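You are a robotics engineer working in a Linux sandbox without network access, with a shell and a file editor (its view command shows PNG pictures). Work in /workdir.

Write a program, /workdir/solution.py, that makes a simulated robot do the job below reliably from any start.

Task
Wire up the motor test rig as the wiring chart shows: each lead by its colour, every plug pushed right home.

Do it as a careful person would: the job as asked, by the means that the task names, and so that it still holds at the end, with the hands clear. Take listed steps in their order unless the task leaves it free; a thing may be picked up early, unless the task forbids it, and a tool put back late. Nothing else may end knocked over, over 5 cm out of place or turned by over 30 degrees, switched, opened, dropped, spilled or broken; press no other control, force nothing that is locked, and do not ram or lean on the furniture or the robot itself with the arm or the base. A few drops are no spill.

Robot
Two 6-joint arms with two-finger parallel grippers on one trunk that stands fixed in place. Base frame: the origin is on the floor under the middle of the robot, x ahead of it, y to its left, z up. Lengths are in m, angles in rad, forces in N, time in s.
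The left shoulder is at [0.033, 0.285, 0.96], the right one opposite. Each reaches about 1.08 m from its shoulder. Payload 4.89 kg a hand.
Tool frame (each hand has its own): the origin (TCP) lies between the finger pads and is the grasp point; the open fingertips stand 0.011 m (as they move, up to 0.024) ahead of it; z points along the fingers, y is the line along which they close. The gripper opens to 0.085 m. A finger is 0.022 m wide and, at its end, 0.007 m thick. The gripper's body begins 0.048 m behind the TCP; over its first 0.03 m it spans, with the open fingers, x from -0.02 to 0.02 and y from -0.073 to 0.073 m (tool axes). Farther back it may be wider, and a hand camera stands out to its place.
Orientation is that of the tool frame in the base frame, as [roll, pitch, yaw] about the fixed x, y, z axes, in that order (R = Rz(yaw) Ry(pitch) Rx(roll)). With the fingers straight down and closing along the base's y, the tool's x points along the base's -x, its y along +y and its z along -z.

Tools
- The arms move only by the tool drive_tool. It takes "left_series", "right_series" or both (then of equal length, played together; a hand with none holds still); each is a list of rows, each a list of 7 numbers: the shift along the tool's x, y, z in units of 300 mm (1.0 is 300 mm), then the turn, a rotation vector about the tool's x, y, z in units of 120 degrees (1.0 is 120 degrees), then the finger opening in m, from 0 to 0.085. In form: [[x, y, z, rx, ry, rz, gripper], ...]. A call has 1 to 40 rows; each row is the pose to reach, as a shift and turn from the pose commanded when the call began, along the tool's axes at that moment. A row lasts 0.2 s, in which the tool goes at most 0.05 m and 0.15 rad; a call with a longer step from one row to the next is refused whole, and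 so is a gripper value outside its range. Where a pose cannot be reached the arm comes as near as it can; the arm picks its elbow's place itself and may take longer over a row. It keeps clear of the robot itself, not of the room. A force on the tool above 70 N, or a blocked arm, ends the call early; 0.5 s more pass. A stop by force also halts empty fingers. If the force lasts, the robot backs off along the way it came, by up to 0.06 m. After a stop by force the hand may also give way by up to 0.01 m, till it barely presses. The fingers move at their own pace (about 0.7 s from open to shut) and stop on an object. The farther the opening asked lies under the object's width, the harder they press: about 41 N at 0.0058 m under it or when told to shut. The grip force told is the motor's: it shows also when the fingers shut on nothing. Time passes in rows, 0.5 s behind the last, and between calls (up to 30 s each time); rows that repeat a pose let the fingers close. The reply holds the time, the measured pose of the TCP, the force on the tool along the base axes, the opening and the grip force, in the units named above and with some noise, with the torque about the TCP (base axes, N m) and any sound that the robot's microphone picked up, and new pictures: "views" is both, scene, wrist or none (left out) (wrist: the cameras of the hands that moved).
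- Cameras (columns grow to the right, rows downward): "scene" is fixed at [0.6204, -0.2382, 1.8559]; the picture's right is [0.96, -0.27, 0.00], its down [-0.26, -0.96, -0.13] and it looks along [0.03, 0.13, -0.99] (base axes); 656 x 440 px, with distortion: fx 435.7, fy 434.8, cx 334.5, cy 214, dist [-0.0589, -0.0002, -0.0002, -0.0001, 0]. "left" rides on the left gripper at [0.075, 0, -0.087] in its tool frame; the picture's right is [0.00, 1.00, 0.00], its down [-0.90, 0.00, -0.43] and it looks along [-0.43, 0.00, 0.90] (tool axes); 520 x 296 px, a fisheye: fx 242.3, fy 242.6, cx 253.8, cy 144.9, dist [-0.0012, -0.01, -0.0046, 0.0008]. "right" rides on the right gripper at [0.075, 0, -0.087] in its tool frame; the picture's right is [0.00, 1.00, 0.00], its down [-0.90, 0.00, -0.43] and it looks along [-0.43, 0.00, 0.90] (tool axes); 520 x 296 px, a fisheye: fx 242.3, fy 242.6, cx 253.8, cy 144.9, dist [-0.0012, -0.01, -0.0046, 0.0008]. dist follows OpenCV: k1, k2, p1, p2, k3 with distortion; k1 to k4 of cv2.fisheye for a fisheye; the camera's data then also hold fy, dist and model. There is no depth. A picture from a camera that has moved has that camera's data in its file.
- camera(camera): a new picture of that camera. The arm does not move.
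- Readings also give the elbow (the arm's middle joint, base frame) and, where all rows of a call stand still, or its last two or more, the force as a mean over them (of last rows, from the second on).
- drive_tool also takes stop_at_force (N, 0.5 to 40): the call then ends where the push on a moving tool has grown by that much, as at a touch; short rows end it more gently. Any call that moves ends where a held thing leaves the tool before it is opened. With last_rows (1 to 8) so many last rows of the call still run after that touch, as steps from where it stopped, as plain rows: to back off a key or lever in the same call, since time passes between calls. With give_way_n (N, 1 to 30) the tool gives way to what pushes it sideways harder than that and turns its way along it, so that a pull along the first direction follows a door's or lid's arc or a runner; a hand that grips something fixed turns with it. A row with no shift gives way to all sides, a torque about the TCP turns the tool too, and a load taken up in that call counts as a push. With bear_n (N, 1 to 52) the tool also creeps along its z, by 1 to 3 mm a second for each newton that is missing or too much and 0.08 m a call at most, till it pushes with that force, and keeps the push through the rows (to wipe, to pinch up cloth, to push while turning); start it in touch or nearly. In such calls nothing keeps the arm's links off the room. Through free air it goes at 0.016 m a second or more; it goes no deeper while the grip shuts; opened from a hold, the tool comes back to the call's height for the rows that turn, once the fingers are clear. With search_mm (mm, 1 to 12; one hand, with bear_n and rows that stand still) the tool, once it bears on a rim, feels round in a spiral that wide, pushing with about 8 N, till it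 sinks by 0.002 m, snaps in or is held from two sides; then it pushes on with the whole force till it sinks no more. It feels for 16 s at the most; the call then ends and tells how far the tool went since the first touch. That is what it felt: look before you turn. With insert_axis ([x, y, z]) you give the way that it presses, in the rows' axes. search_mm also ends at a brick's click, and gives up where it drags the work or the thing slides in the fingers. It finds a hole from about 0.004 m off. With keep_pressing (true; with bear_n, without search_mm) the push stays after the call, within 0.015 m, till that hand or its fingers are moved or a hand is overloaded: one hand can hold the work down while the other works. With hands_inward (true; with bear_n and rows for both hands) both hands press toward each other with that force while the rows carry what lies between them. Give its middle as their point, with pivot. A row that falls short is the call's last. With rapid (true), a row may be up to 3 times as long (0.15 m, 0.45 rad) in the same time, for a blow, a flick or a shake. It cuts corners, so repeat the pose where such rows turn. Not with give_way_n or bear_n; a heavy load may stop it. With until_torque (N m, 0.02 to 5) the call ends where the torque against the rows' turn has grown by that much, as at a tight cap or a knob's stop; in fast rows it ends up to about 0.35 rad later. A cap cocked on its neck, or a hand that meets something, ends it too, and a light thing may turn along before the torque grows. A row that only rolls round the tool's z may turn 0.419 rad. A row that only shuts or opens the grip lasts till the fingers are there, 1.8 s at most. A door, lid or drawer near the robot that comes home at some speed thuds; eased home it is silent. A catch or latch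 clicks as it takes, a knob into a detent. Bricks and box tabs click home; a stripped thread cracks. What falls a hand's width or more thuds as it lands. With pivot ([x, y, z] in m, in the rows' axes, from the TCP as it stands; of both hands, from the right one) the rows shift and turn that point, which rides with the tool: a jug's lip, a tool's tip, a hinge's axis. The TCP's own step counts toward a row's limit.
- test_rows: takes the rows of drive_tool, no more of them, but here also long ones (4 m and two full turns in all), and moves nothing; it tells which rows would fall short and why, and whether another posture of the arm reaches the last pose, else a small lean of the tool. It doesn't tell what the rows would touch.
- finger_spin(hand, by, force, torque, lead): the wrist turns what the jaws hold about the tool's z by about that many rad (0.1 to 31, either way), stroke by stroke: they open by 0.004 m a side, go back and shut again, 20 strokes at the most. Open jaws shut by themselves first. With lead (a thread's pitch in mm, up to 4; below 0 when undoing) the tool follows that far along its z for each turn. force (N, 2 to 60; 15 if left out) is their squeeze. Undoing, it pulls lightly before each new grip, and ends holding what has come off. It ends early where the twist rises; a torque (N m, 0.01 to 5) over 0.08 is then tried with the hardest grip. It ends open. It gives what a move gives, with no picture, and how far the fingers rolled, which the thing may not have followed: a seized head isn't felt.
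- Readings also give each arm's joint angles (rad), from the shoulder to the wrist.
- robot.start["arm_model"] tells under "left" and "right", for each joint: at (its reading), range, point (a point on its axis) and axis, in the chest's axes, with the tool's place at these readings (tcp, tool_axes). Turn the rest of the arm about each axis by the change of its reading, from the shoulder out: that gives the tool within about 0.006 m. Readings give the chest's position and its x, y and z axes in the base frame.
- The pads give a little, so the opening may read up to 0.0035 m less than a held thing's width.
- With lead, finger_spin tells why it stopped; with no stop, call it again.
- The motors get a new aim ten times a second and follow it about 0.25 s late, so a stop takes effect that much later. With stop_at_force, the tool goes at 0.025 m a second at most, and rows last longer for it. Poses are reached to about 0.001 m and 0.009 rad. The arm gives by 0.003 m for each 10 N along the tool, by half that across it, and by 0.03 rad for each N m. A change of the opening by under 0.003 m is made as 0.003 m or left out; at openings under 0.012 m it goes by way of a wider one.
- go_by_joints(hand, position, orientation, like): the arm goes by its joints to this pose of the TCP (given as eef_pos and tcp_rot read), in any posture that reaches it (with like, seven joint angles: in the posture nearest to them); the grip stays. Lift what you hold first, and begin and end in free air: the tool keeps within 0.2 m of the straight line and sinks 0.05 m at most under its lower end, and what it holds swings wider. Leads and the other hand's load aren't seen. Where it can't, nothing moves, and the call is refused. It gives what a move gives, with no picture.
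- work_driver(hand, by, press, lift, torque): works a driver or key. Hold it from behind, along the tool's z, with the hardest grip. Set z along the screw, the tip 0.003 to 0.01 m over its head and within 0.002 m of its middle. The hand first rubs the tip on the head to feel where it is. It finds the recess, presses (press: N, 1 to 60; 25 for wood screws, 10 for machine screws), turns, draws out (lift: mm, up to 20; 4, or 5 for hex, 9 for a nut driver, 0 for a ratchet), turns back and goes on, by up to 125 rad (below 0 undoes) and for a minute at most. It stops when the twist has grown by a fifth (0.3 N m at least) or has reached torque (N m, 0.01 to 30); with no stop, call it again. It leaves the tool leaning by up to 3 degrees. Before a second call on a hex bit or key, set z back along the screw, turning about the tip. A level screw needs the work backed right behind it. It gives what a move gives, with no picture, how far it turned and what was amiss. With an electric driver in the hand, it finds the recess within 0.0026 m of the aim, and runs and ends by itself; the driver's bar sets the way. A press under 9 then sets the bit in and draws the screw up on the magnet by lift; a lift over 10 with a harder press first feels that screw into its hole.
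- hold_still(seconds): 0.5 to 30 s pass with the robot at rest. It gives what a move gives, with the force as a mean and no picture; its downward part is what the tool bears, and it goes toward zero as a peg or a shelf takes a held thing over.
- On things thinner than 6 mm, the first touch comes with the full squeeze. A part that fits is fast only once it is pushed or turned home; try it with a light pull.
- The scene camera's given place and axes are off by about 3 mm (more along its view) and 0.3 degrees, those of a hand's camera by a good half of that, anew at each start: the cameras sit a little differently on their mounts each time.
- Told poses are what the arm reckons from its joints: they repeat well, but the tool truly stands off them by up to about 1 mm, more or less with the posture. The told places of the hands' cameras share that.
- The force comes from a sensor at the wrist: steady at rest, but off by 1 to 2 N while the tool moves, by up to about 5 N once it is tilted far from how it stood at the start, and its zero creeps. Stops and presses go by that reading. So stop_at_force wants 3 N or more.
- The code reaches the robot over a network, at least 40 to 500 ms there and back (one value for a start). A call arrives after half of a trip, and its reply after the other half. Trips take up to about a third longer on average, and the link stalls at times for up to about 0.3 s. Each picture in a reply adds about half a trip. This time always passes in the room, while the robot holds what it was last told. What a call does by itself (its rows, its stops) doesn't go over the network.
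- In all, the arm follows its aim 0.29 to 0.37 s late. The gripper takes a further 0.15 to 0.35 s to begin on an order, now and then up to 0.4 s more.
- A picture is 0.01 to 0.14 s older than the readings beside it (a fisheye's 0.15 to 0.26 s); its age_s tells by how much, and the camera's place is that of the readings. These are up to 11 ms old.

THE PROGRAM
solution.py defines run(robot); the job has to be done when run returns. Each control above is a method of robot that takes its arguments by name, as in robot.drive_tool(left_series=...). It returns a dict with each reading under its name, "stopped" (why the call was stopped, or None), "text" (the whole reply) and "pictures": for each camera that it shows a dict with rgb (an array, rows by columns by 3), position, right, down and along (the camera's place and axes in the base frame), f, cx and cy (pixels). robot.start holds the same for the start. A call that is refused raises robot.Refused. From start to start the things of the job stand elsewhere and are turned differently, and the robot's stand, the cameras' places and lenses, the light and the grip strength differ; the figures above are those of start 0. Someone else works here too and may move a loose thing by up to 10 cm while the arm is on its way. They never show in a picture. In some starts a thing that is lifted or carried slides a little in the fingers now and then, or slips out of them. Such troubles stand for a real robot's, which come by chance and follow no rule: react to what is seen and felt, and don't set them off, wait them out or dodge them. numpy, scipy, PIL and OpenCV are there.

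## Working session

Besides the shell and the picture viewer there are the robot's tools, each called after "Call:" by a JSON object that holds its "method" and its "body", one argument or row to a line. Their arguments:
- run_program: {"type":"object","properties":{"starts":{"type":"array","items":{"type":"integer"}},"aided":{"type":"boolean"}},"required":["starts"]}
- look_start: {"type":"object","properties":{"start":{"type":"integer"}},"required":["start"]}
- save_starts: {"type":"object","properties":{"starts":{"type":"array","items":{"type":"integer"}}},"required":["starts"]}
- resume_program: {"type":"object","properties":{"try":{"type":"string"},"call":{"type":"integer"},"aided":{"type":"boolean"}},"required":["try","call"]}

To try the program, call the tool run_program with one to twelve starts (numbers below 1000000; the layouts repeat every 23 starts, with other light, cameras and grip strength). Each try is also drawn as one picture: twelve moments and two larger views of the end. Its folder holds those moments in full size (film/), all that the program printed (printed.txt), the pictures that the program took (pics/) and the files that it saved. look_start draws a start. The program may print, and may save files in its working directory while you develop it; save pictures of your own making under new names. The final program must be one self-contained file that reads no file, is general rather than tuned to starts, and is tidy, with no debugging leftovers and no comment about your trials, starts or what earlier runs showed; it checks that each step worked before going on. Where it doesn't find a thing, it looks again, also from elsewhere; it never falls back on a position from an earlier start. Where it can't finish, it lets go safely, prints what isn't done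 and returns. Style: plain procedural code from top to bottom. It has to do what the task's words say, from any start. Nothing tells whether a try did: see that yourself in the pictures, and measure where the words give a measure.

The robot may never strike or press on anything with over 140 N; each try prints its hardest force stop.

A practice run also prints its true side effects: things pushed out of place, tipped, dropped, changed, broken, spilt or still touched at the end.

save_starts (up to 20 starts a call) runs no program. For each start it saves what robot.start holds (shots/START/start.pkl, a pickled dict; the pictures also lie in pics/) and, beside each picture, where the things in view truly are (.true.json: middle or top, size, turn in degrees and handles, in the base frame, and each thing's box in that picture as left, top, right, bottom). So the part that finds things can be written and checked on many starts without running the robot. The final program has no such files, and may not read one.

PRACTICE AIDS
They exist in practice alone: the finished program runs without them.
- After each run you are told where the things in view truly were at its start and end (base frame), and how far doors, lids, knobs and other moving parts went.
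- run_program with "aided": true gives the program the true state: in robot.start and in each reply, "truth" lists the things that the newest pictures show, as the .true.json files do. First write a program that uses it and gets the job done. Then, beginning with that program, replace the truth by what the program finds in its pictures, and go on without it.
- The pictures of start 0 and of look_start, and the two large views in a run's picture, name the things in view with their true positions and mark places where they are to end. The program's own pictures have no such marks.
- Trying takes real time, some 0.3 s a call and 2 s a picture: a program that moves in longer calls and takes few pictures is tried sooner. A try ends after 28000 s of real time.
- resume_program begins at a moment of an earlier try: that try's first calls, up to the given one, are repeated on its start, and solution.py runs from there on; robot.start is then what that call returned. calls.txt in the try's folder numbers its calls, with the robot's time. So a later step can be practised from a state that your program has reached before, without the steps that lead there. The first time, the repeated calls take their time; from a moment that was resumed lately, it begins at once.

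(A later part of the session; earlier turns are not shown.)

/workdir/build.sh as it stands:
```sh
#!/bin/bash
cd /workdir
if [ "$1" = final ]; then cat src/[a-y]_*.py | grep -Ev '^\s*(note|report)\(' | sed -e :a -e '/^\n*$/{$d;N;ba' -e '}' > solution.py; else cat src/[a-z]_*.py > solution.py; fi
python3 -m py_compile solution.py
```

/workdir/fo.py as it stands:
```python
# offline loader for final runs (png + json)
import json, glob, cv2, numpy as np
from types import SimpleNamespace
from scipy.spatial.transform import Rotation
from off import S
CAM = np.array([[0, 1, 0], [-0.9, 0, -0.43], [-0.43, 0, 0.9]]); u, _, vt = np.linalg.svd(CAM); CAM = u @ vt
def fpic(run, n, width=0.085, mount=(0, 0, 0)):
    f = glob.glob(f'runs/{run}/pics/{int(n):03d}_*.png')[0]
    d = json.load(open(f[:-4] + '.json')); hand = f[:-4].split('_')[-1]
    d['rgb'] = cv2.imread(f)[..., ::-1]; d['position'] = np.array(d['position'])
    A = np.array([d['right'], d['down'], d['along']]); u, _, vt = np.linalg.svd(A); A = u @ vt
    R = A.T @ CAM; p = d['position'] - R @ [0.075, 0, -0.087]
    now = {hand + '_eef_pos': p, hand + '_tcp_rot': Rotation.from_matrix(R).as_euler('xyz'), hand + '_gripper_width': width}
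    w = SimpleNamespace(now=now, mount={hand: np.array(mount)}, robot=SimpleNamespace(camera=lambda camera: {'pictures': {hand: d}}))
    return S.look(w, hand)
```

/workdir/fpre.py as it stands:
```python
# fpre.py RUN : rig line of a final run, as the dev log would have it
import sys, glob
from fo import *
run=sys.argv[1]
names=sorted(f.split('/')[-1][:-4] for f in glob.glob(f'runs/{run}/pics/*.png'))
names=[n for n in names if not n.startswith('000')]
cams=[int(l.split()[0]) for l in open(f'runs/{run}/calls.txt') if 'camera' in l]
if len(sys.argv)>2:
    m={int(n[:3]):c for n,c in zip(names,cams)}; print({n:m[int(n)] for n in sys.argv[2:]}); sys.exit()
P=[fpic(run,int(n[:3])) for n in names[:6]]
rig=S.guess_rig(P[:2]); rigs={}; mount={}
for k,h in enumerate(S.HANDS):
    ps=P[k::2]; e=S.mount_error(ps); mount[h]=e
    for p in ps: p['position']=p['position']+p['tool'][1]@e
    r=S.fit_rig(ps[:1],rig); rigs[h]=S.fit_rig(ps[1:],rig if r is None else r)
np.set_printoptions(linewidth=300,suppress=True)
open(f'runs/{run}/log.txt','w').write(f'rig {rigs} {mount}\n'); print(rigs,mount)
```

Call:
{"method": "resume_program", "body": {
  "try": "020_start1009",
  "call": 113,
  "aided": true
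}}

```text
start 1009: the program ran to its end; ended at 535 s after 131 calls; force stops 0; side effects: none; picture: runs/023_start1009/film.png
truly, at the start (base frame, m): red lead middle [0.646, 0.238, 0.743]; red plug middle [0.769, 0.286, 0.747], turned -85.0 degrees; red plug middle [0.776, 0.214, 0.747], turned -85.0 degrees; yellow lead middle [0.618, 0.018, 0.743]; yellow plug middle [0.724, 0.103, 0.747], turned -69.0 degrees; yellow plug middle [0.744, 0.032, 0.747], turned -64.0 degrees; black lead middle [0.687, -0.106, 0.744]; black plug middle [0.818, -0.071, 0.747], turned -84.0 degrees; black plug middle [0.811, -0.143, 0.747], turned -93.0 degrees; green lead middle [0.643, -0.255, 0.743]; green plug middle [0.773, -0.22, 0.747], turned -93.0 degrees; green plug middle [0.769, -0.291, 0.747], turned -97.0 degrees; blue lead middle [0.638, -0.338, 0.744]; blue plug middle [0.765, -0.374, 0.747], turned -122.0 degrees; blue plug middle [0.728, -0.436, 0.747], turned -121.0 degrees
truly, at the end (base frame, m): red lead middle [0.731, 0.148, 0.762]; red plug middle [0.854, 0.192, 0.792], turned -90.0 degrees; red plug middle [0.854, 0.101, 0.792], turned -90.0 degrees; yellow lead middle [0.766, 0.067, 0.771]; yellow plug middle [0.854, 0.248, 0.792], turned -90.0 degrees; yellow plug middle [0.854, -0.102, 0.792], turned -90.0 degrees; black lead middle [0.765, -0.124, 0.763]; black plug middle [0.854, 0.045, 0.792], turned -90.0 degrees; black plug middle [0.854, -0.297, 0.792], turned -90.0 degrees; green lead middle [0.761, -0.181, 0.763]; green plug middle [0.854, -0.011, 0.792], turned -90.0 degrees; green plug middle [0.854, -0.351, 0.792], turned -90.0 degrees; blue lead middle [0.731, -0.197, 0.763]; blue plug middle [0.854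, -0.158, 0.792], turned -90.0 degrees; blue plug middle [0.854, -0.243, 0.792], turned -90.0 degrees; wiring chart middle [1.144, -0.001, 0.873], turned -89.0 degrees
truly, parts that move: radio tuning knob turns from 0 (shut) to 270 (open) degrees: 0 at the start, 0 to 0 on the way, 0 at the end
All ten plugs are home.
```

```bash
cd /workdir && rm -rf src_v8 && cp -r src src_v8 && ./build.sh && python3 brief.py '023_*'
```

```text
023_start1009 L20 7 1r 3k:reachT 3k 4ge 6b:reachT 6be 7b
```

Call:
{"method": "run_program", "body": {
  "starts": [1012,1013,1014,1015,1016,1017,1018,1019,1020,1021,1022,1032],
  "aided": true
}}

```text
start 1012: the program ran to its end; ended at 533 s after 275 calls; force stops 0; side effects: none; picture: runs/024_start1012/film.png
truly, at the start (base frame, m): red lead middle [0.614, 0.117, 0.742]; red plug middle [0.713, 0.205, 0.747], turned -64.0 degrees; red plug middle [0.744, 0.14, 0.747], turned -64.0 degrees; yellow lead middle [0.677, -0.08, 0.743]; yellow plug middle [0.77, 0.013, 0.747], turned -61.0 degrees; yellow plug middle [0.806, -0.049, 0.747], turned -60.0 degrees; black lead middle [0.678, -0.165, 0.744]; black plug middle [0.81, -0.172, 0.747], turned -109.0 degrees; black plug middle [0.786, -0.24, 0.747], turned -109.0 degrees; green lead middle [0.559, -0.318, 0.737]; green plug middle [0.678, -0.262, 0.747], turned -80.0 degrees; green plug middle [0.69, -0.333, 0.747], turned -80.0 degrees; blue lead middle [0.613, -0.43, 0.742]; blue plug middle [0.745, -0.433, 0.747], turned -107.0 degrees; blue plug middle [0.723, -0.502, 0.747], turned -107.0 degrees
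truly, at the end (base frame, m): red lead middle [0.731, 0.044, 0.763]; red plug middle [0.854, 0.092, 0.792], turned -90.0 degrees; red plug middle [0.854, 0.001, 0.792], turned -90.0 degrees; yellow lead middle [0.769, -0.027, 0.76]; yellow plug middle [0.854, 0.148, 0.792], turned -90.0 degrees; yellow plug middle [0.854, -0.202, 0.792], turned -90.0 degrees; black lead middle [0.764, -0.225, 0.759]; black plug middle [0.854, -0.055, 0.792], turned -90.0 degrees; black plug middle [0.854, -0.397, 0.792], turned -90.0 degrees; green lead middle [0.762, -0.281, 0.762]; green plug middle [0.854, -0.111, 0.792], turned -90.0 degrees; green plug middle [0.854, -0.451, 0.792], turned -90.0 degrees; blue lead middle [0.731, -0.298, 0.763]; blue plug middle [0.854, -0.258, 0.792], turned -90.0 degrees; blue plug middle [0.854, -0.343, 0.792], turned -90.0 degrees
truly, parts that move: radio tuning knob turns from 0 (shut) to 270 (open) degrees: 0 at the start, 0 to 0 on the way, 0 at the end
All ten plugs are home.

start 1013: the program ran to its end; ended at 613 s after 289 calls; force stops 0; side effects: none; picture: runs/024_start1013/film.png
truly, at the start (base frame, m): red lead middle [0.605, 0.198, 0.745]; red plug middle [0.732, 0.228, 0.747], turned -92.0 degrees; red plug middle [0.732, 0.156, 0.747], turned -89.0 degrees; yellow lead middle [0.678, 0.137, 0.746]; yellow plug middle [0.809, 0.159, 0.747], turned -96.0 degrees; yellow plug middle [0.801, 0.088, 0.747], turned -97.0 degrees; black lead middle [0.665, 0.078, 0.743]; black plug middle [0.788, 0.031, 0.747], turned -127.0 degrees; black plug middle [0.744, -0.026, 0.747], turned -127.0 degrees; green lead middle [0.637, -0.268, 0.743]; green plug middle [0.74, -0.19, 0.747], turned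 -65.0 degrees; green plug middle [0.771, -0.256, 0.747], turned -65.0 degrees; blue lead middle [0.583, -0.421, 0.74]; blue plug middle [0.688, -0.342, 0.747], turned -69.0 degrees; blue plug middle [0.714, -0.41, 0.747], turned -69.0 degrees
truly, at the end (base frame, m): red lead middle [0.76, 0.102, 0.761]; red plug middle [0.854, 0.192, 0.792], turned -90.0 degrees; red plug middle [0.854, 0.101, 0.792], turned -90.0 degrees; yellow lead middle [0.761, 0.074, 0.765]; yellow plug middle [0.854, 0.248, 0.792], turned -90.0 degrees; yellow plug middle [0.854, -0.102, 0.792], turned -90.0 degrees; black lead middle [0.763, -0.123, 0.766]; black plug middle [0.854, 0.045, 0.792], turned -90.0 degrees; black plug middle [0.854, -0.297, 0.792], turned -90.0 degrees; green lead middle [0.762, -0.179, 0.765]; green plug middle [0.854, -0.011, 0.792], turned -90.0 degrees; green plug middle [0.854, -0.351, 0.792], turned -90.0 degrees; blue lead middle [0.731, -0.198, 0.763]; blue plug middle [0.854, -0.158, 0.792], turned -90.0 degrees; blue plug middle [0.854, -0.243, 0.792], turned -90.0 degrees
truly, parts that move: radio tuning knob turns from 0 (shut) to 270 (open) degrees: 0 at the start, 0 to 0 on the way, 0 at the end
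All ten plugs are home.

start 1014: the program ran to its end; ended at 474 s after 221 calls; force stops 0; side effects: none; picture: runs/024_start1014/film.png
truly, at the start (base frame, m): red lead middle [0.588, 0.255, 0.741]; red plug middle [0.69, 0.338, 0.747], turned -67.0 degrees; red plug middle [0.719, 0.272, 0.747], turned -67.0 degrees; yellow lead middle [0.64, 0.027, 0.743]; yellow plug middle [0.749, 0.102, 0.747], turned -71.0 degrees; yellow plug middle [0.772, 0.034, 0.747], turned -73.0 degrees; black lead middle [0.636, -0.075, 0.744]; black plug middle [0.763, -0.036, 0.747], turned -87.0 degrees; black plug middle [0.764, -0.108, 0.747], turned -89.0 degrees; green lead middle [0.657, -0.248, 0.743]; green plug middle [0.753, -0.157, 0.747], turned -62.0 degrees; green plug middle [0.786, -0.221, 0.747], turned -62.0 degrees; blue lead middle [0.634, -0.467, 0.743]; blue plug middle [0.744, -0.395, 0.747], turned -73.0 degrees; blue plug middle [0.766, -0.464, 0.747], turned -73.0 degrees
truly, at the end (base frame, m): red lead middle [0.731, 0.144, 0.763]; red plug middle [0.854, 0.192, 0.792], turned -90.0 degrees; red plug middle [0.854, 0.101, 0.792], turned -90.0 degrees; yellow lead middle [0.767, 0.074, 0.762]; yellow plug middle [0.854, 0.248, 0.792], turned -90.0 degrees; yellow plug middle [0.854, -0.102, 0.792], turned -90.0 degrees; black lead middle [0.764, -0.125, 0.761]; black plug middle [0.854, 0.045, 0.792], turned -90.0 degrees; black plug middle [0.854, -0.297, 0.792], turned -90.0 degrees; green lead middle [0.761, -0.181, 0.762]; green plug middle [0.854, -0.011, 0.792], turned -90.0 degrees; green plug middle [0.854, -0.351, 0.792], turned -90.0 degrees; blue lead middle [0.731, -0.199, 0.763]; blue plug middle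 [0.854, -0.158, 0.792], turned -90.0 degrees; blue plug middle [0.854, -0.243, 0.792], turned -90.0 degrees; wiring chart middle [1.131, -0.098, 0.873], turned -89.0 degrees
truly, parts that move: radio tuning knob turns from 0 (shut) to 270 (open) degrees: 0 at the start, 0 to 0 on the way, 0 at the end
All ten plugs are home.

start 1015: the program ran to its end; ended at 484 s after 235 calls; force stops 0; side effects: none; picture: runs/024_start1015/film.png
truly, at the start (base frame, m): red lead middle [0.605, 0.211, 0.743]; red plug middle [0.686, 0.315, 0.747], turned -53.0 degrees; red plug middle [0.729, 0.257, 0.747], turned -54.0 degrees; yellow lead middle [0.657, 0.178, 0.743]; yellow plug middle [0.784, 0.145, 0.747], turned -119.0 degrees; yellow plug middle [0.749, 0.083, 0.747], turned -118.0 degrees; black lead middle [0.67, -0.063, 0.744]; black plug middle [0.787, -0.003, 0.747], turned -78.0 degrees; black plug middle [0.802, -0.073, 0.747], turned -78.0 degrees; green lead middle [0.609, -0.132, 0.742]; green plug middle [0.741, -0.129, 0.747], turned -105.0 degrees; green plug middle [0.723, -0.198, 0.747], turned -105.0 degrees; blue lead middle [0.641, -0.47, 0.743]; blue plug middle [0.725, -0.368, 0.747], turned -55.0 degrees; blue plug middle [0.766, -0.427, 0.747], turned -55.0 degrees
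truly, at the end (base frame, m): red lead middle [0.732, 0.148, 0.761]; red plug middle [0.854, 0.192, 0.792], turned -90.0 degrees; red plug middle [0.854, 0.101, 0.792], turned -90.0 degrees; yellow lead middle [0.763, 0.074, 0.769]; yellow plug middle [0.854, 0.248, 0.792], turned -90.0 degrees; yellow plug middle [0.854, -0.102, 0.792], turned -90.0 degrees; black lead middle [0.763, -0.126, 0.761]; black plug middle [0.854, 0.045, 0.792], turned -90.0 degrees; black plug middle [0.854, -0.297, 0.792], turned -90.0 degrees; green lead middle [0.765, -0.18, 0.759]; green plug middle [0.854, -0.011, 0.792], turned -90.0 degrees; green plug middle [0.854, -0.351, 0.792], turned -90.0 degrees; blue lead middle [0.731, -0.198, 0.763]; blue plug middle [0.854, -0.158, 0.792], turned -90.0 degrees; blue plug middle [0.854, -0.243, 0.792], turned -90.0 degrees
truly, parts that move: radio tuning knob turns from 0 (shut) to 270 (open) degrees: 0 at the start, 0 to 0 on the way, 0 at the end
All ten plugs are home.

start 1016: the program ran to its end; ended at 565 s after 245 calls; force stops 0; side effects: none; picture: runs/024_start1016/film.png
truly, at the start (base frame, m): red lead middle [0.606, 0.386, 0.742]; red plug middle [0.732, 0.346, 0.747], turned -123.0 degrees; red plug middle [0.692, 0.286, 0.747], turned -123.0 degrees; yellow lead middle [0.679, 0.154, 0.743]; yellow plug middle [0.811, 0.159, 0.747], turned -104.0 degrees; yellow plug middle [0.794, 0.089, 0.747], turned -104.0 degrees; black lead middle [0.663, -0.074, 0.743]; black plug middle [0.764, 0.004, 0.747], turned -71.0 degrees; black plug middle [0.8, -0.064, 0.747], turned -70.0 degrees; green lead middle [0.633, -0.09, 0.743]; green plug middle [0.754, -0.143, 0.747], turned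 -125.0 degrees; green plug middle [0.711, -0.199, 0.747], turned -127.0 degrees; blue lead middle [0.643, -0.31, 0.743]; blue plug middle [0.774, -0.293, 0.747], turned -99.0 degrees; blue plug middle [0.763, -0.364, 0.747], turned -99.0 degrees
truly, at the end (base frame, m): red lead middle [0.731, 0.144, 0.763]; red plug middle [0.854, 0.192, 0.792], turned -90.0 degrees; red plug middle [0.854, 0.101, 0.792], turned -90.0 degrees; yellow lead middle [0.764, 0.073, 0.768]; yellow plug middle [0.854, 0.248, 0.792], turned -90.0 degrees; yellow plug middle [0.854, -0.102, 0.792], turned -90.0 degrees; black lead middle [0.758, -0.126, 0.769]; black plug middle [0.854, 0.045, 0.792], turned -90.0 degrees; black plug middle [0.854, -0.297, 0.792], turned -90.0 degrees; green lead middle [0.76, -0.179, 0.765]; green plug middle [0.854, -0.011, 0.792], turned -90.0 degrees; green plug middle [0.854, -0.351, 0.792], turned -90.0 degrees; blue lead middle [0.733, -0.203, 0.76]; blue plug middle [0.854, -0.158, 0.792], turned -90.0 degrees; blue plug middle [0.854, -0.243, 0.792], turned -90.0 degrees; radio volume knob middle [0.531, 0.748, 0.906], turned to 0.0 degrees (shut 0.0, open 270.0)
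truly, parts that move: radio tuning knob turns from 0 (shut) to 270 (open) degrees: 0 at the start, 0 to 0 on the way, 0 at the end; radio volume knob turns from 0 (shut) to 270 (open) degrees: 0 at the start, 0 to 0 on the way, 0 at the end
All ten plugs are home.

start 1017: the program ran to its end; ended at 662 s after 330 calls; force stops 0; side effects: none; picture: runs/024_start1017/film.png
truly, at the start (base frame, m): red lead middle [0.56, 0.277, 0.736]; red plug middle [0.684, 0.32, 0.747], turned -87.0 degrees; red plug middle [0.688, 0.248, 0.747], turned -87.0 degrees; yellow lead middle [0.654, 0.026, 0.744]; yellow plug middle [0.759, 0.108, 0.747], turned -65.0 degrees; yellow plug middle [0.785, 0.038, 0.747], turned -68.0 degrees; black lead middle [0.672, -0.099, 0.745]; black plug middle [0.788, -0.04, 0.747], turned -80.0 degrees; black plug middle [0.805, -0.111, 0.747], turned -79.0 degrees; green lead middle [0.67, -0.203, 0.743]; green plug middle [0.802, -0.207, 0.747], turned -108.0 degrees; green plug middle [0.78, -0.276, 0.747], turned -108.0 degrees; blue lead middle [0.71, -0.496, 0.743]; blue plug middle [0.822, -0.426, 0.747], turned -74.0 degrees; blue plug middle [0.842, -0.495, 0.747], turned -74.0 degrees
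truly, at the end (base frame, m): red lead middle [0.732, 0.145, 0.762]; red plug middle [0.854, 0.192, 0.792], turned -90.0 degrees; red plug middle [0.854, 0.101, 0.792], turned -90.0 degrees; yellow lead middle [0.762, 0.075, 0.768]; yellow plug middle [0.854, 0.248, 0.792], turned -90.0 degrees; yellow plug middle [0.854, -0.102, 0.792], turned -91.0 degrees; black lead middle [0.769, -0.128, 0.76]; black plug middle [0.854, 0.045, 0.792], turned -90.0 degrees; black plug middle [0.854, -0.297, 0.792], turned -90.0 degrees; green lead middle [0.761, -0.181, 0.762]; green plug middle [0.854, -0.011, 0.792], turned -90.0 degrees; green plug middle [0.854, -0.351, 0.792], turned -90.0 degrees; blue lead middle [0.731, -0.199, 0.763]; blue plug middle [0.854, -0.158, 0.792], turned -90.0 degrees; blue plug middle [0.854, -0.243, 0.792], turned -90.0 degrees
truly, parts that move: radio tuning knob turns from 0 (shut) to 270 (open) degrees: 0 at the start, 0 to 0 on the way, 0 at the end
All ten plugs are home.

start 1018: the program ran to its end; ended at 431 s after 217 calls; force stops 0; side effects: none; picture: runs/024_start1018/film.png
truly, at the start (base frame, m): red lead middle [0.61, 0.235, 0.742]; red plug middle [0.717, 0.312, 0.747], turned -70.0 degrees; red plug middle [0.741, 0.244, 0.747], turned -70.0 degrees; yellow lead middle [0.634, 0.012, 0.743]; yellow plug middle [0.722, 0.11, 0.747], turned -58.0 degrees; yellow plug middle [0.76, 0.049, 0.747], turned -58.0 degrees; black lead middle [0.63, -0.048, 0.744]; black plug middle [0.755, -0.004, 0.747], turned -87.0 degrees; black plug middle [0.759, -0.076, 0.747], turned -87.0 degrees; green lead middle [0.588, -0.234, 0.741]; green plug middle [0.694, -0.155, 0.747], turned -69.0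 degrees; green plug middle [0.719, -0.222, 0.747], turned -69.0 degrees; blue lead middle [0.67, -0.383, 0.743]; blue plug middle [0.8, -0.409, 0.747], turned -117.0 degrees; blue plug middle [0.766, -0.473, 0.747], turned -117.0 degrees
truly, at the end (base frame, m): red lead middle [0.731, 0.143, 0.763]; red plug middle [0.854, 0.192, 0.792], turned -90.0 degrees; red plug middle [0.854, 0.101, 0.792], turned -90.0 degrees; yellow lead middle [0.767, 0.073, 0.762]; yellow plug middle [0.854, 0.248, 0.792], turned -90.0 degrees; yellow plug middle [0.854, -0.102, 0.792], turned -90.0 degrees; black lead middle [0.765, -0.126, 0.759]; black plug middle [0.854, 0.045, 0.792], turned -90.0 degrees; black plug middle [0.854, -0.297, 0.792], turned -90.0 degrees; green lead middle [0.761, -0.181, 0.763]; green plug middle [0.854, -0.011, 0.792], turned -90.0 degrees; green plug middle [0.854, -0.351, 0.792], turned -90.0 degrees; blue lead middle [0.731, -0.198, 0.763]; blue plug middle [0.854, -0.158, 0.792], turned -90.0 degrees; blue plug middle [0.854, -0.243, 0.792], turned -90.0 degrees
truly, parts that move: radio tuning knob turns from 0 (shut) to 270 (open) degrees: 0 at the start, 0 to 0 on the way, 0 at the end
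All ten plugs are home.

start 1019: the program ran to its end; ended at 652 s after 328 calls; force stops 0; side effects: none; picture: runs/024_start1019/film.png
truly, at the start (base frame, m): red lead middle [0.652, 0.336, 0.743]; red plug middle [0.777, 0.295, 0.747], turned -124.0 degrees; red plug middle [0.737, 0.235, 0.747], turned -124.0 degrees; yellow lead middle [0.663, 0.08, 0.743]; yellow plug middle [0.788, 0.121, 0.747], turned -88.0 degrees; yellow plug middle [0.791, 0.049, 0.747], turned -88.0 degrees; black lead middle [0.645, -0.125, 0.743]; black plug middle [0.743, -0.037, 0.747], turned -64.0 degrees; black plug middle [0.774, -0.101, 0.747], turned -64.0 degrees; green lead middle [0.65, -0.317, 0.743]; green plug middle [0.743, -0.224, 0.747], turned -61.0 degrees; green plug middle [0.778, -0.287, 0.747], turned -61.0 degrees; blue lead middle [0.667, -0.362, 0.744]; blue plug middle [0.797, -0.344, 0.747], turned -97.0 degrees; blue plug middle [0.788, -0.416, 0.747], turned -97.0 degrees
truly, at the end (base frame, m): red lead middle [0.731, 0.144, 0.763]; red plug middle [0.854, 0.192, 0.792], turned -90.0 degrees; red plug middle [0.854, 0.101, 0.792], turned -90.0 degrees; yellow lead middle [0.764, 0.073, 0.767]; yellow plug middle [0.854, 0.248, 0.792], turned -90.0 degrees; yellow plug middle [0.854, -0.102, 0.792], turned -90.0 degrees; black lead middle [0.762, -0.127, 0.766]; black plug middle [0.854, 0.045, 0.792], turned -90.0 degrees; black plug middle [0.854, -0.297, 0.792], turned -90.0 degrees; green lead middle [0.761, -0.184, 0.767]; green plug middle [0.854, -0.011, 0.792], turned -90.0 degrees; green plug middle [0.854, -0.351, 0.792], turned -90.0 degrees; blue lead middle [0.733, -0.219, 0.759]; blue plug middle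 [0.854, -0.158, 0.792], turned -90.0 degrees; blue plug middle [0.854, -0.243, 0.792], turned -90.0 degrees
truly, parts that move: radio tuning knob turns from 0 (shut) to 270 (open) degrees: 0 at the start, 0 to 0 on the way, 0 at the end
All ten plugs are home.

start 1020: the program ran to its end; ended at 460 s after 231 calls; force stops 0; side effects: none; picture: runs/024_start1020/film.png
truly, at the start (base frame, m): red lead middle [0.622, 0.306, 0.743]; red plug middle [0.749, 0.272, 0.747], turned -121.0 degrees; red plug middle [0.713, 0.21, 0.747], turned -121.0 degrees; yellow lead middle [0.658, -0.009, 0.744]; yellow plug middle [0.766, 0.067, 0.747], turned -71.0 degrees; yellow plug middle [0.79, -0.001, 0.747], turned -71.0 degrees; black lead middle [0.665, -0.123, 0.743]; black plug middle [0.782, -0.063, 0.747], turned -79.0 degrees; black plug middle [0.796, -0.134, 0.747], turned -79.0 degrees; green lead middle [0.614, -0.283, 0.742]; green plug middle [0.732, -0.224, 0.747], turned -80.0 degrees; green plug middle [0.745, -0.295, 0.747], turned -80.0 degrees; blue lead middle [0.672, -0.363, 0.744]; blue plug middle [0.803, -0.372, 0.747], turned -109.0 degrees; blue plug middle [0.779, -0.44, 0.747], turned -109.0 degrees
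truly, at the end (base frame, m): red lead middle [0.731, 0.094, 0.763]; red plug middle [0.854, 0.142, 0.792], turned -90.0 degrees; red plug middle [0.854, 0.051, 0.792], turned -90.0 degrees; yellow lead middle [0.765, 0.023, 0.766]; yellow plug middle [0.854, 0.198, 0.792], turned -90.0 degrees; yellow plug middle [0.854, -0.152, 0.792], turned -90.0 degrees; black lead middle [0.762, -0.175, 0.764]; black plug middle [0.854, -0.005, 0.792], turned -90.0 degrees; black plug middle [0.854, -0.347, 0.792], turned -90.0 degrees; green lead middle [0.765, -0.231, 0.759]; green plug middle [0.854, -0.061, 0.792], turned -90.0 degrees; green plug middle [0.854, -0.401, 0.792], turned -90.0 degrees; blue lead middle [0.732, -0.256, 0.761]; blue plug middle [0.854, -0.208, 0.792], turned -90.0 degrees; blue plug middle [0.854, -0.293, 0.792], turned -90.0 degrees
truly, parts that move: radio tuning knob turns from 0 (shut) to 270 (open) degrees: 0 at the start, 0 to 0 on the way, 0 at the end
All ten plugs are home.

start 1021: the program ran to its end; ended at 495 s after 243 calls; force stops 0; side effects: none; picture: runs/024_start1021/film.png
truly, at the start (base frame, m): red lead middle [0.595, 0.269, 0.742]; red plug middle [0.706, 0.339, 0.747], turned -74.0 degrees; red plug middle [0.727, 0.27, 0.747], turned -74.0 degrees; yellow lead middle [0.665, 0.083, 0.743]; yellow plug middle [0.779, 0.149, 0.747], turned -76.0 degrees; yellow plug middle [0.796, 0.079, 0.747], turned -76.0 degrees; black lead middle [0.681, -0.118, 0.743]; black plug middle [0.802, -0.066, 0.747], turned -84.0 degrees; black plug middle [0.811, -0.137, 0.747], turned -83.0 degrees; green lead middle [0.666, -0.184, 0.744]; green plug middle [0.794, -0.2, 0.747], turned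 -113.0 degrees; green plug middle [0.77, -0.267, 0.747], turned -107.0 degrees; blue lead middle [0.664, -0.457, 0.743]; blue plug middle [0.771, -0.38, 0.747], turned -70.0 degrees; blue plug middle [0.795, -0.447, 0.747], turned -70.0 degrees
truly, at the end (base frame, m): red lead middle [0.731, 0.144, 0.763]; red plug middle [0.854, 0.192, 0.792], turned -90.0 degrees; red plug middle [0.854, 0.101, 0.792], turned -90.0 degrees; yellow lead middle [0.764, 0.073, 0.767]; yellow plug middle [0.854, 0.248, 0.792], turned -90.0 degrees; yellow plug middle [0.854, -0.102, 0.792], turned -90.0 degrees; black lead middle [0.765, -0.126, 0.76]; black plug middle [0.854, 0.045, 0.792], turned -90.0 degrees; black plug middle [0.854, -0.297, 0.792], turned -90.0 degrees; green lead middle [0.764, -0.182, 0.76]; green plug middle [0.854, -0.011, 0.792], turned -90.0 degrees; green plug middle [0.854, -0.351, 0.792], turned -90.0 degrees; blue lead middle [0.731, -0.198, 0.763]; blue plug middle [0.854, -0.158, 0.792], turned -90.0 degrees; blue plug middle [0.854, -0.243, 0.792], turned -90.0 degrees
truly, parts that move: radio tuning knob turns from 0 (shut) to 270 (open) degrees: 0 at the start, 0 to 0 on the way, 0 at the end
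All ten plugs are home.

start 1022: the program ran to its end; ended at 612 s after 312 calls; force stops 0; side effects: none; picture: runs/024_start1022/film.png
truly, at the start (base frame, m): red lead middle [0.642, 0.312, 0.743]; red plug middle [0.759, 0.373, 0.747], turned -78.0 degrees; red plug middle [0.773, 0.301, 0.747], turned -77.0 degrees; yellow lead middle [0.674, 0.199, 0.743]; yellow plug middle [0.802, 0.223, 0.747], turned -93.0 degrees; yellow plug middle [0.799, 0.151, 0.747], turned -92.0 degrees; black lead middle [0.636, -0.056, 0.743]; black plug middle [0.731, 0.036, 0.747], turned -62.0 degrees; black plug middle [0.765, -0.028, 0.747], turned -62.0 degrees; green lead middle [0.607, -0.241, 0.742]; green plug middle [0.706, -0.155, 0.747], turned -65.0 degrees; green plug middle [0.737, -0.22, 0.747], turned -66.0 degrees; blue lead middle [0.658, -0.297, 0.744]; blue plug middle [0.789, -0.32, 0.747], turned -115.0 degrees; blue plug middle [0.757, -0.385, 0.747], turned -115.0 degrees
truly, at the end (base frame, m): red lead middle [0.738, 0.131, 0.761]; red plug middle [0.854, 0.192, 0.792], turned -90.0 degrees; red plug middle [0.854, 0.101, 0.792], turned -90.0 degrees; yellow lead middle [0.764, 0.074, 0.766]; yellow plug middle [0.854, 0.248, 0.792], turned -90.0 degrees; yellow plug middle [0.854, -0.102, 0.792], turned -90.0 degrees; black lead middle [0.762, -0.128, 0.763]; black plug middle [0.854, 0.045, 0.792], turned -90.0 degrees; black plug middle [0.854, -0.297, 0.792], turned -90.0 degrees; green lead middle [0.764, -0.183, 0.76]; green plug middle [0.854, -0.011, 0.792], turned -90.0 degrees; green plug middle [0.854, -0.351, 0.792], turned -90.0 degrees; blue lead middle [0.733, -0.2, 0.761]; blue plug middle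 [0.854, -0.158, 0.792], turned -90.0 degrees; blue plug middle [0.854, -0.243, 0.792], turned -90.0 degrees
truly, parts that move: radio tuning knob turns from 0 (shut) to 270 (open) degrees: 0 at the start, 0 to 0 on the way, 0 at the end
All ten plugs are home.

start 1032: the program ran to its end; ended at 686 s after 307 calls; force stops 0; side effects: none; picture: runs/024_start1032/film.png
truly, at the start (base frame, m): red lead middle [0.646, 0.238, 0.743]; red plug middle [0.769, 0.286, 0.747], turned -85.0 degrees; red plug middle [0.776, 0.214, 0.747], turned -85.0 degrees; yellow lead middle [0.618, 0.018, 0.743]; yellow plug middle [0.724, 0.103, 0.747], turned -69.0 degrees; yellow plug middle [0.744, 0.032, 0.747], turned -64.0 degrees; black lead middle [0.687, -0.106, 0.744]; black plug middle [0.818, -0.071, 0.747], turned -84.0 degrees; black plug middle [0.811, -0.143, 0.747], turned -93.0 degrees; green lead middle [0.643, -0.255, 0.743]; green plug middle [0.773, -0.22, 0.747], turned -93.0 degrees; green plug middle [0.769, -0.291, 0.747], turned -97.0 degrees; blue lead middle [0.638, -0.338, 0.744]; blue plug middle [0.765, -0.374, 0.747], turned -122.0 degrees; blue plug middle [0.728, -0.436, 0.747], turned -121.0 degrees
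truly, at the end (base frame, m): red lead middle [0.731, 0.146, 0.762]; red plug middle [0.854, 0.192, 0.792], turned -90.0 degrees; red plug middle [0.854, 0.101, 0.792], turned -90.0 degrees; yellow lead middle [0.768, 0.069, 0.771]; yellow plug middle [0.854, 0.248, 0.792], turned -90.0 degrees; yellow plug middle [0.854, -0.102, 0.792], turned -90.0 degrees; black lead middle [0.765, -0.123, 0.761]; black plug middle [0.854, 0.045, 0.792], turned -90.0 degrees; black plug middle [0.854, -0.297, 0.792], turned -90.0 degrees; green lead middle [0.762, -0.181, 0.762]; green plug middle [0.854, -0.011, 0.792], turned -90.0 degrees; green plug middle [0.854, -0.351, 0.792], turned -90.0 degrees; blue lead middle [0.731, -0.197, 0.763]; blue plug middle [0.854, -0.158, 0.792], turned -90.0 degrees; blue plug middle [0.854, -0.243, 0.792], turned -90.0 degrees
truly, parts that move: radio tuning knob turns from 0 (shut) to 270 (open) degrees: 0 at the start, 0 to 0 on the way, 0 at the end
All ten plugs are home.
```

```bash
cd /workdir; cat brief.py | head -40; python3 brief.py '024_*'; python3 odd.py '024_*' | cut -c1-200 | head -60
```

```text
"""one short line per round"""
import sys,re,glob
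for pat in sys.argv[1:]:
  for d in sorted(glob.glob(f'/workdir/runs/{pat}')):
    t=open(d+'/log.txt').read(); R=re.split(r'^(?=ROUND)',t,flags=re.M); out=[]
    for r in R[1:]:
        m=re.search(r'socket (\d) (\w+)',r); s=(m[1]+m[2][0].replace('b','k' if m[2]=='black' else 'b')) if m else '--'
        main=r.split('inspect')[0]
        if 'take held' in r:
            e=re.search(r'way \[(.*?)\]',r); e=[float(x) for x in e[1].split(',')]
            s+='p' if e[3] else 'e' if e[1] else ''
            n=main.count('\npush ')
            s+='' if n==2 and 'snap' in main else f'!p{n}'
            if 'searched' in main: s+='S'
        elif 'way None' in r: s+=':cords'
        elif 'take blocked []' in r: s+=':reach'
        elif 'take blocked' in r: s+=':blk'
        elif 'take missed' in r: s+=':miss'
        if '\ncord ' in r:
            s+='T'
            k=r.split('\ncord ')[1].split('\n')
            if 'stopped' in k[1]: s+='x'
        if '\nhaul' in r: s+='[HAUL]'
        if '\nturn' in r: s+='[TURN]'
        if 'inspect' in r: s+='(%d repush)'%r.split('inspect',1)[1].count('\npush')
        if "'pop'" in r: s+='[POP]'
        if 'thud' in r: s+='[THUD]'
        if 'was blocked' in r: s+='[ARM]'
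        if 'left the' in r or 'slipped' in r: s+='[SLIP]'
        if 'out of reach' in r: s+='[REACH]'
        if 'Traceback' in r: s+='[CRASH]'
        out.append(s)
    n=int(d.split('start')[-1])
    print(d.split('/')[-1],f'L{n%23}',len(out),' '.join(out))
024_start1012 L0 12 8k 5y 3k:reachT 0y 2r 1r 3k 9g 4g!p3S 7b:blkT 6b 7b(0 repush)
024_start1013 L1 13 9g 8k 2rp 5y:blkT 1r 5yp 0y:reachT 0y 3k:blkT 4g 3k 6b 7b(0 repush)
024_start1014 L2 10 9g 8k 5y 3k 0y 2r 1rS 4gp 6b 7b(0 repush)
024_start1015 L3 11 3k 4g 9g 8k 5y 2r 1r 0y:reachT 0y 6b 7b(0 repush)
024_start1016 L4 10 3k 4g 6b 7b 9g 8k 5y 0y 2r 1r(1 repush)
024_start1017 L5 13 9g 8k 5y 3k:reachT 2r 0y 3kp 1r 4g 6b:reachT 6b 7b:reachT 7b(2 repush)
024_start1018 L6 10 9g 8k 5y 3k 0y 2r 1r 4g 6b 7b(0 repush)
024_start1019 L7 13 0y 3k 4g 6b 9g:reachT 8k 5y 7b 9g:blkT 9ge 5yS 2r 1r(2 repush)
024_start1020 L8 11 3k 4g 6b 9gp 8k 0y 5y:reachT 5y 2r 1r 7b(0 repush)
024_start1021 L9 10 0y 3k 4g 9g 8k 5y 2r 6b 1r 7b(1 repush)
024_start1022 L10 13 4g 6b 8k 9gp 0y 3k:blkT 3k:blkT 7b 3kp 5y 2r:reachT 2rp 1r(0 repush)
024_start1032 L20 13 0y 2rS 9gS 8k 5yp 1r 3k:reachT 3k:reachT 3k 4ge 6b:reachT 6be 7b(1 repush)
== 024_start1012 12 rounds 'blue', 'blue', 'black', 'green'): 164})
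ROUND 2 | socket 3 black [ 0.799 -0.177 0.747 0.608 0. ] | take blocked [] | tug right 0.0 [ 0.668 -0.229 0.747 0.764 0. ] [ 0.631 -0.364 0.747 0.764 0. ] after [ 0.726 -0.259 0.747 0.608 | tug right 
ROUND 8 missing {6} | socket 4 green [ 0.706 -0.317 0.747 0.614 0. ] | p056 high r green [ 0.708 -0.319 0.747 0.628 -0. ] ov 0.95 err [-0.1 -0.3 0.2 -0. -0. ] | way [0.25, 0.0, 0.0, 0.0] 139 | short 0
ROUND 9 missing {6} | socket 7 blue [ 0.718 -0.478 0.748 -0.494 0. ] | p063 high r blue [ 0.72 -0.48 0.748 -0.541 0.002] ov 0.81 err [-0.9 -0. 1.2 -1. 0.1] | way [0.25, 0.0, 0.0, 1.0] 1170 | [ c197 t3
== 024_start1013 13 rounds  'blue', 'blue', 'black', 'green'): 2, (
ROUND 3 | socket 5 yellow [0.801 0.045 0.747 1.008 0. ] | p029 high r yellow [0.802 0.044 0.749 0.998 0.003] ov 0.92 err [-1.7 -0.9 2.1 0.2 -2.8] | way [0.45, 0.0, 0.0, 1.0] 923 | [ c79 t154.6 r [0.79
ROUND 6 | socket 0 yellow [0.776 0.132 0.747 1.101 0. ] | take blocked [] | tug left 0.0 [0.755 0.091 0.747 0.913 0. ] [0.73 0.048 0.747 0.913 0. ] after [0.751 0.089 0.747 1.101 0. ] 51 | tug left 0.
ROUND 8 | socket 3 black [ 0.821 0.001 0.747 -0.056 0. ] | p054 high l black [ 0.821 0. 0.747 -0.046 -0.002] ov 0.82 err [-2. 0.9 -0.4 0.3 -0.1] | way [0.25, 0.0, 0.0, 0.0] 192 | short 0.0 | p055 down
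== 024_start1014 10 rounds 'blue', 'blue', 'black', 'green'): 112})
ROUND 6 | socket 1 red [0.686 0.329 0.747 1.213 0. ] | p047 high l red [ 0.687 0.328 0.747 1.206 -0.001] ov 0.95 err [-1.5 -0.2 0.2 0.1 -0.1] | way [0.25, 0.0, 0.0, 0.0] 0 | short 0.0 | p048 down l re
== 024_start1015 11 rounds 'blue', 'blue', 'black', 'green'): 183})
ROUND 7 | socket 0 yellow [0.78 0.143 0.747 0.878 0. ] | take blocked [] | tug left 0.0 [0.723 0.096 0.747 0.253 0. ] [0.666 0.152 0.747 0.253 0. ] after [0.729 0.183 0.747 0.878 0. ] 5 | tug left 0.0
== 024_start1016 10 rounds 'blue', 'blue', 'black', 'green'): 207})
== 024_start1017 13 rounds 'blue', 'blue', 'black', 'green'): 145})
ROUND 3 | socket 3 black [ 0.808 -0.093 0.747 1.076 0. ] | take blocked [] | tug right 0.0 [ 0.665 -0.165 0.747 1.138 0. ] [ 0.629 -0.301 0.747 1.138 0. ] after [ 0.734 -0.179 0.747 1.076 | tug right 
ROUND 9 | socket 6 blue [ 0.811 -0.427 0.747 0.281 0. ] | take blocked [] | tug right 0.45 [ 0.757 -0.439 0.747 -0.125 0. ] [ 0.658 -0.34 0.747 -0.125 0. ] after [ 0.712 -0.328 0.747 0.2 | tug right 0
ROUND 11 | socket 7 blue [ 0.815 -0.468 0.747 -1.145 0. ] | take blocked [] | tug right 0.25 [ 0.773 -0.407 0.747 -0.582 0. ] [ 0.674 -0.308 0.747 -0.582 0. ] after [ 0.718 -0.367 0.747 -1 | tug right
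== 024_start1018 10 rounds 'blue', 'blue', 'black', 'green'): 161})
== 024_start1019 13 rounds  'blue', 'blue', 'black', 'green'): 72})
ROUND 4 | socket 9 green [ 0.812 -0.169 0.747 -0.644 0. ] | take blocked [] | tug right 0.0 [ 0.778 -0.139 0.747 -0.925 0. ] [ 0.679 -0.238 0.747 -0.925 0. ] after [ 0.713 -0.268 0.747 -0. | tug right
ROUND 8 missing {2} | socket 9 green [ 0.691 -0.159 0.747 0.988 0. ] | p055 high r green [ 0.691 -0.155 0.745 1.013 -0.005] ov 0.59 err [ 1.3 1. -1.9 1. -0.3] | way [0.25, 0.0, -0.016, 1.0] 552 | [ c1
ROUND 10 missing {2} | socket 5 yellow [ 0.694 -0. 0.747 -0.444 0. ] | p066 high r yellow [ 0.695 -0.001 0.747 -0.455 0.001] ov 0.95 err [-0.9 0.6 0.4 -1.1 -1.9] | way [0.25, 0.0, 0.0, 0.0] 60 | short
== 024_start1020 11 rounds  'blue', 'blue', 'black', 'green'): 1, (
ROUND 6 | socket 5 yellow [ 0.817 -0.075 0.748 -0.49 0. ] | take blocked [] | tug right 0.0 [ 0.712 -0.028 0.748 -0.677 0. ] [ 0.642 0.093 0.748 -0.677 0. ] after [ 0.725 0.013 0.748 -0.49 | tug right
== 024_start1021 10 rounds 'yellow', 'blue', 'black', 'green'): 1})
== 024_start1022 13 rounds 'blue', 'blue', 'black', 'green'): 183})
ROUND 5 | socket 3 black [ 0.752 -0.04 0.748 1.604 0. ] | p041 high r black [ 0.755 -0.042 0.748 1.64 0.001] ov 0.68 err [-3.1 -2.6 1.3 2.9 -0.9] | way [0.25, 0.0, 0.008, 1.0] 305 | [ c123 t233.7 r [ 
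ROUND 6 | socket 3 black [ 0.764 -0.049 0.748 1.315 0. ] | p045 high r black [ 0.766 -0.051 0.747 1.337 -0. ] ov 0.67 err [-1.2 -2.4 0.7 0.6 -2. ] | way [0.25, 0.0, 0.016, 1.0] 422 | [ c153 t287.0 r [
ROUND 10 | socket 2 red [0.77 0.274 0.748 1.103 0. ] | take blocked [] | tug left 0.0 [0.751 0.232 0.748 1.353 0. ] [0.673 0.155 0.748 1.353 0. ] after [0.692 0.196 0.748 1.103 0. ] 5 | tug left 0.25 
== 024_start1032 13 rounds 'blue', 'blue', 'black', 'green'): 175})
ROUND 1 | socket 2 red [0.766 0.211 0.747 0.095 0. ] | p017 high l red [ 0.766 0.213 0.747 0.082 -0. ] ov 0.94 err [-1. -0.4 -0.1 -0.3 -0. ] | way [0.25, 0.0, 0.0, 0.0] 313 | short 0.0 | p018 down l r
ROUND 2 | socket 9 green [ 0.76 -0.29 0.747 -0.123 0. ] | p023 high r green [ 0.76 -0.29 0.747 -0.124 -0.002] ov 0.95 err [ 0.1 0.3 -0.3 -0.1 -1.1] | way [0.25, 0.0, 0.0, 0.0] 0 | short 0.0 | p024 dow
ROUND 6 | socket 3 black [ 0.835 -0.11 0.747 0.604 0. ] | take blocked [] | tug right 0.0 [ 0.767 -0.144 0.747 0.354 0. ] [ 0.672 -0.199 0.747 0.354 0. ] after [ 0.739 -0.165 0.747 0.604 | tug right 0
ROUND 7 | socket 3 black [ 0.843 -0.103 0.747 -1.672 0. ] | take blocked [] | tug right 0.0 [ 0.712 -0.107 0.747 0.891 0. ] [ 0.642 -0.228 0.747 0.891 0. ] after [ 0.754 -0.159 0.747 -1.67 | tug right
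ROUND 10 | socket 6 blue [ 0.769 -0.356 0.747 -1.09 0. ] | take blocked [] | tug right 0.0 [ 0.716 -0.229 0.747 -0.34 0. ] [ 0.617 -0.13 0.747 -0.34 0. ] after [ 0.694 -0.244 0.747 -1.09  | tug right 
```

```bash
cd /workdir && cat > tmp/stress.py <<'EOF'


ROUNDS = 45
_order = []


def next_socket(w, plugs):
    if not _order:
        _order.extend(np.random.default_rng(int(abs(w.mount['left'][0]) * 1e7)).permutation(10))
    return min(plugs, key=lambda j: _order.index(j) + 10 * (w.tries[j] // 3))
EOF
cat > mkstress.sh <<'EOF'
#!/bin/bash
cd /workdir; cat src/[a-z]_*.py tmp/stress.py > solution.py; python3 -m py_compile solution.py
EOF
chmod +x mkstress.sh; ./mkstress.sh
```

```text
(no output)
```

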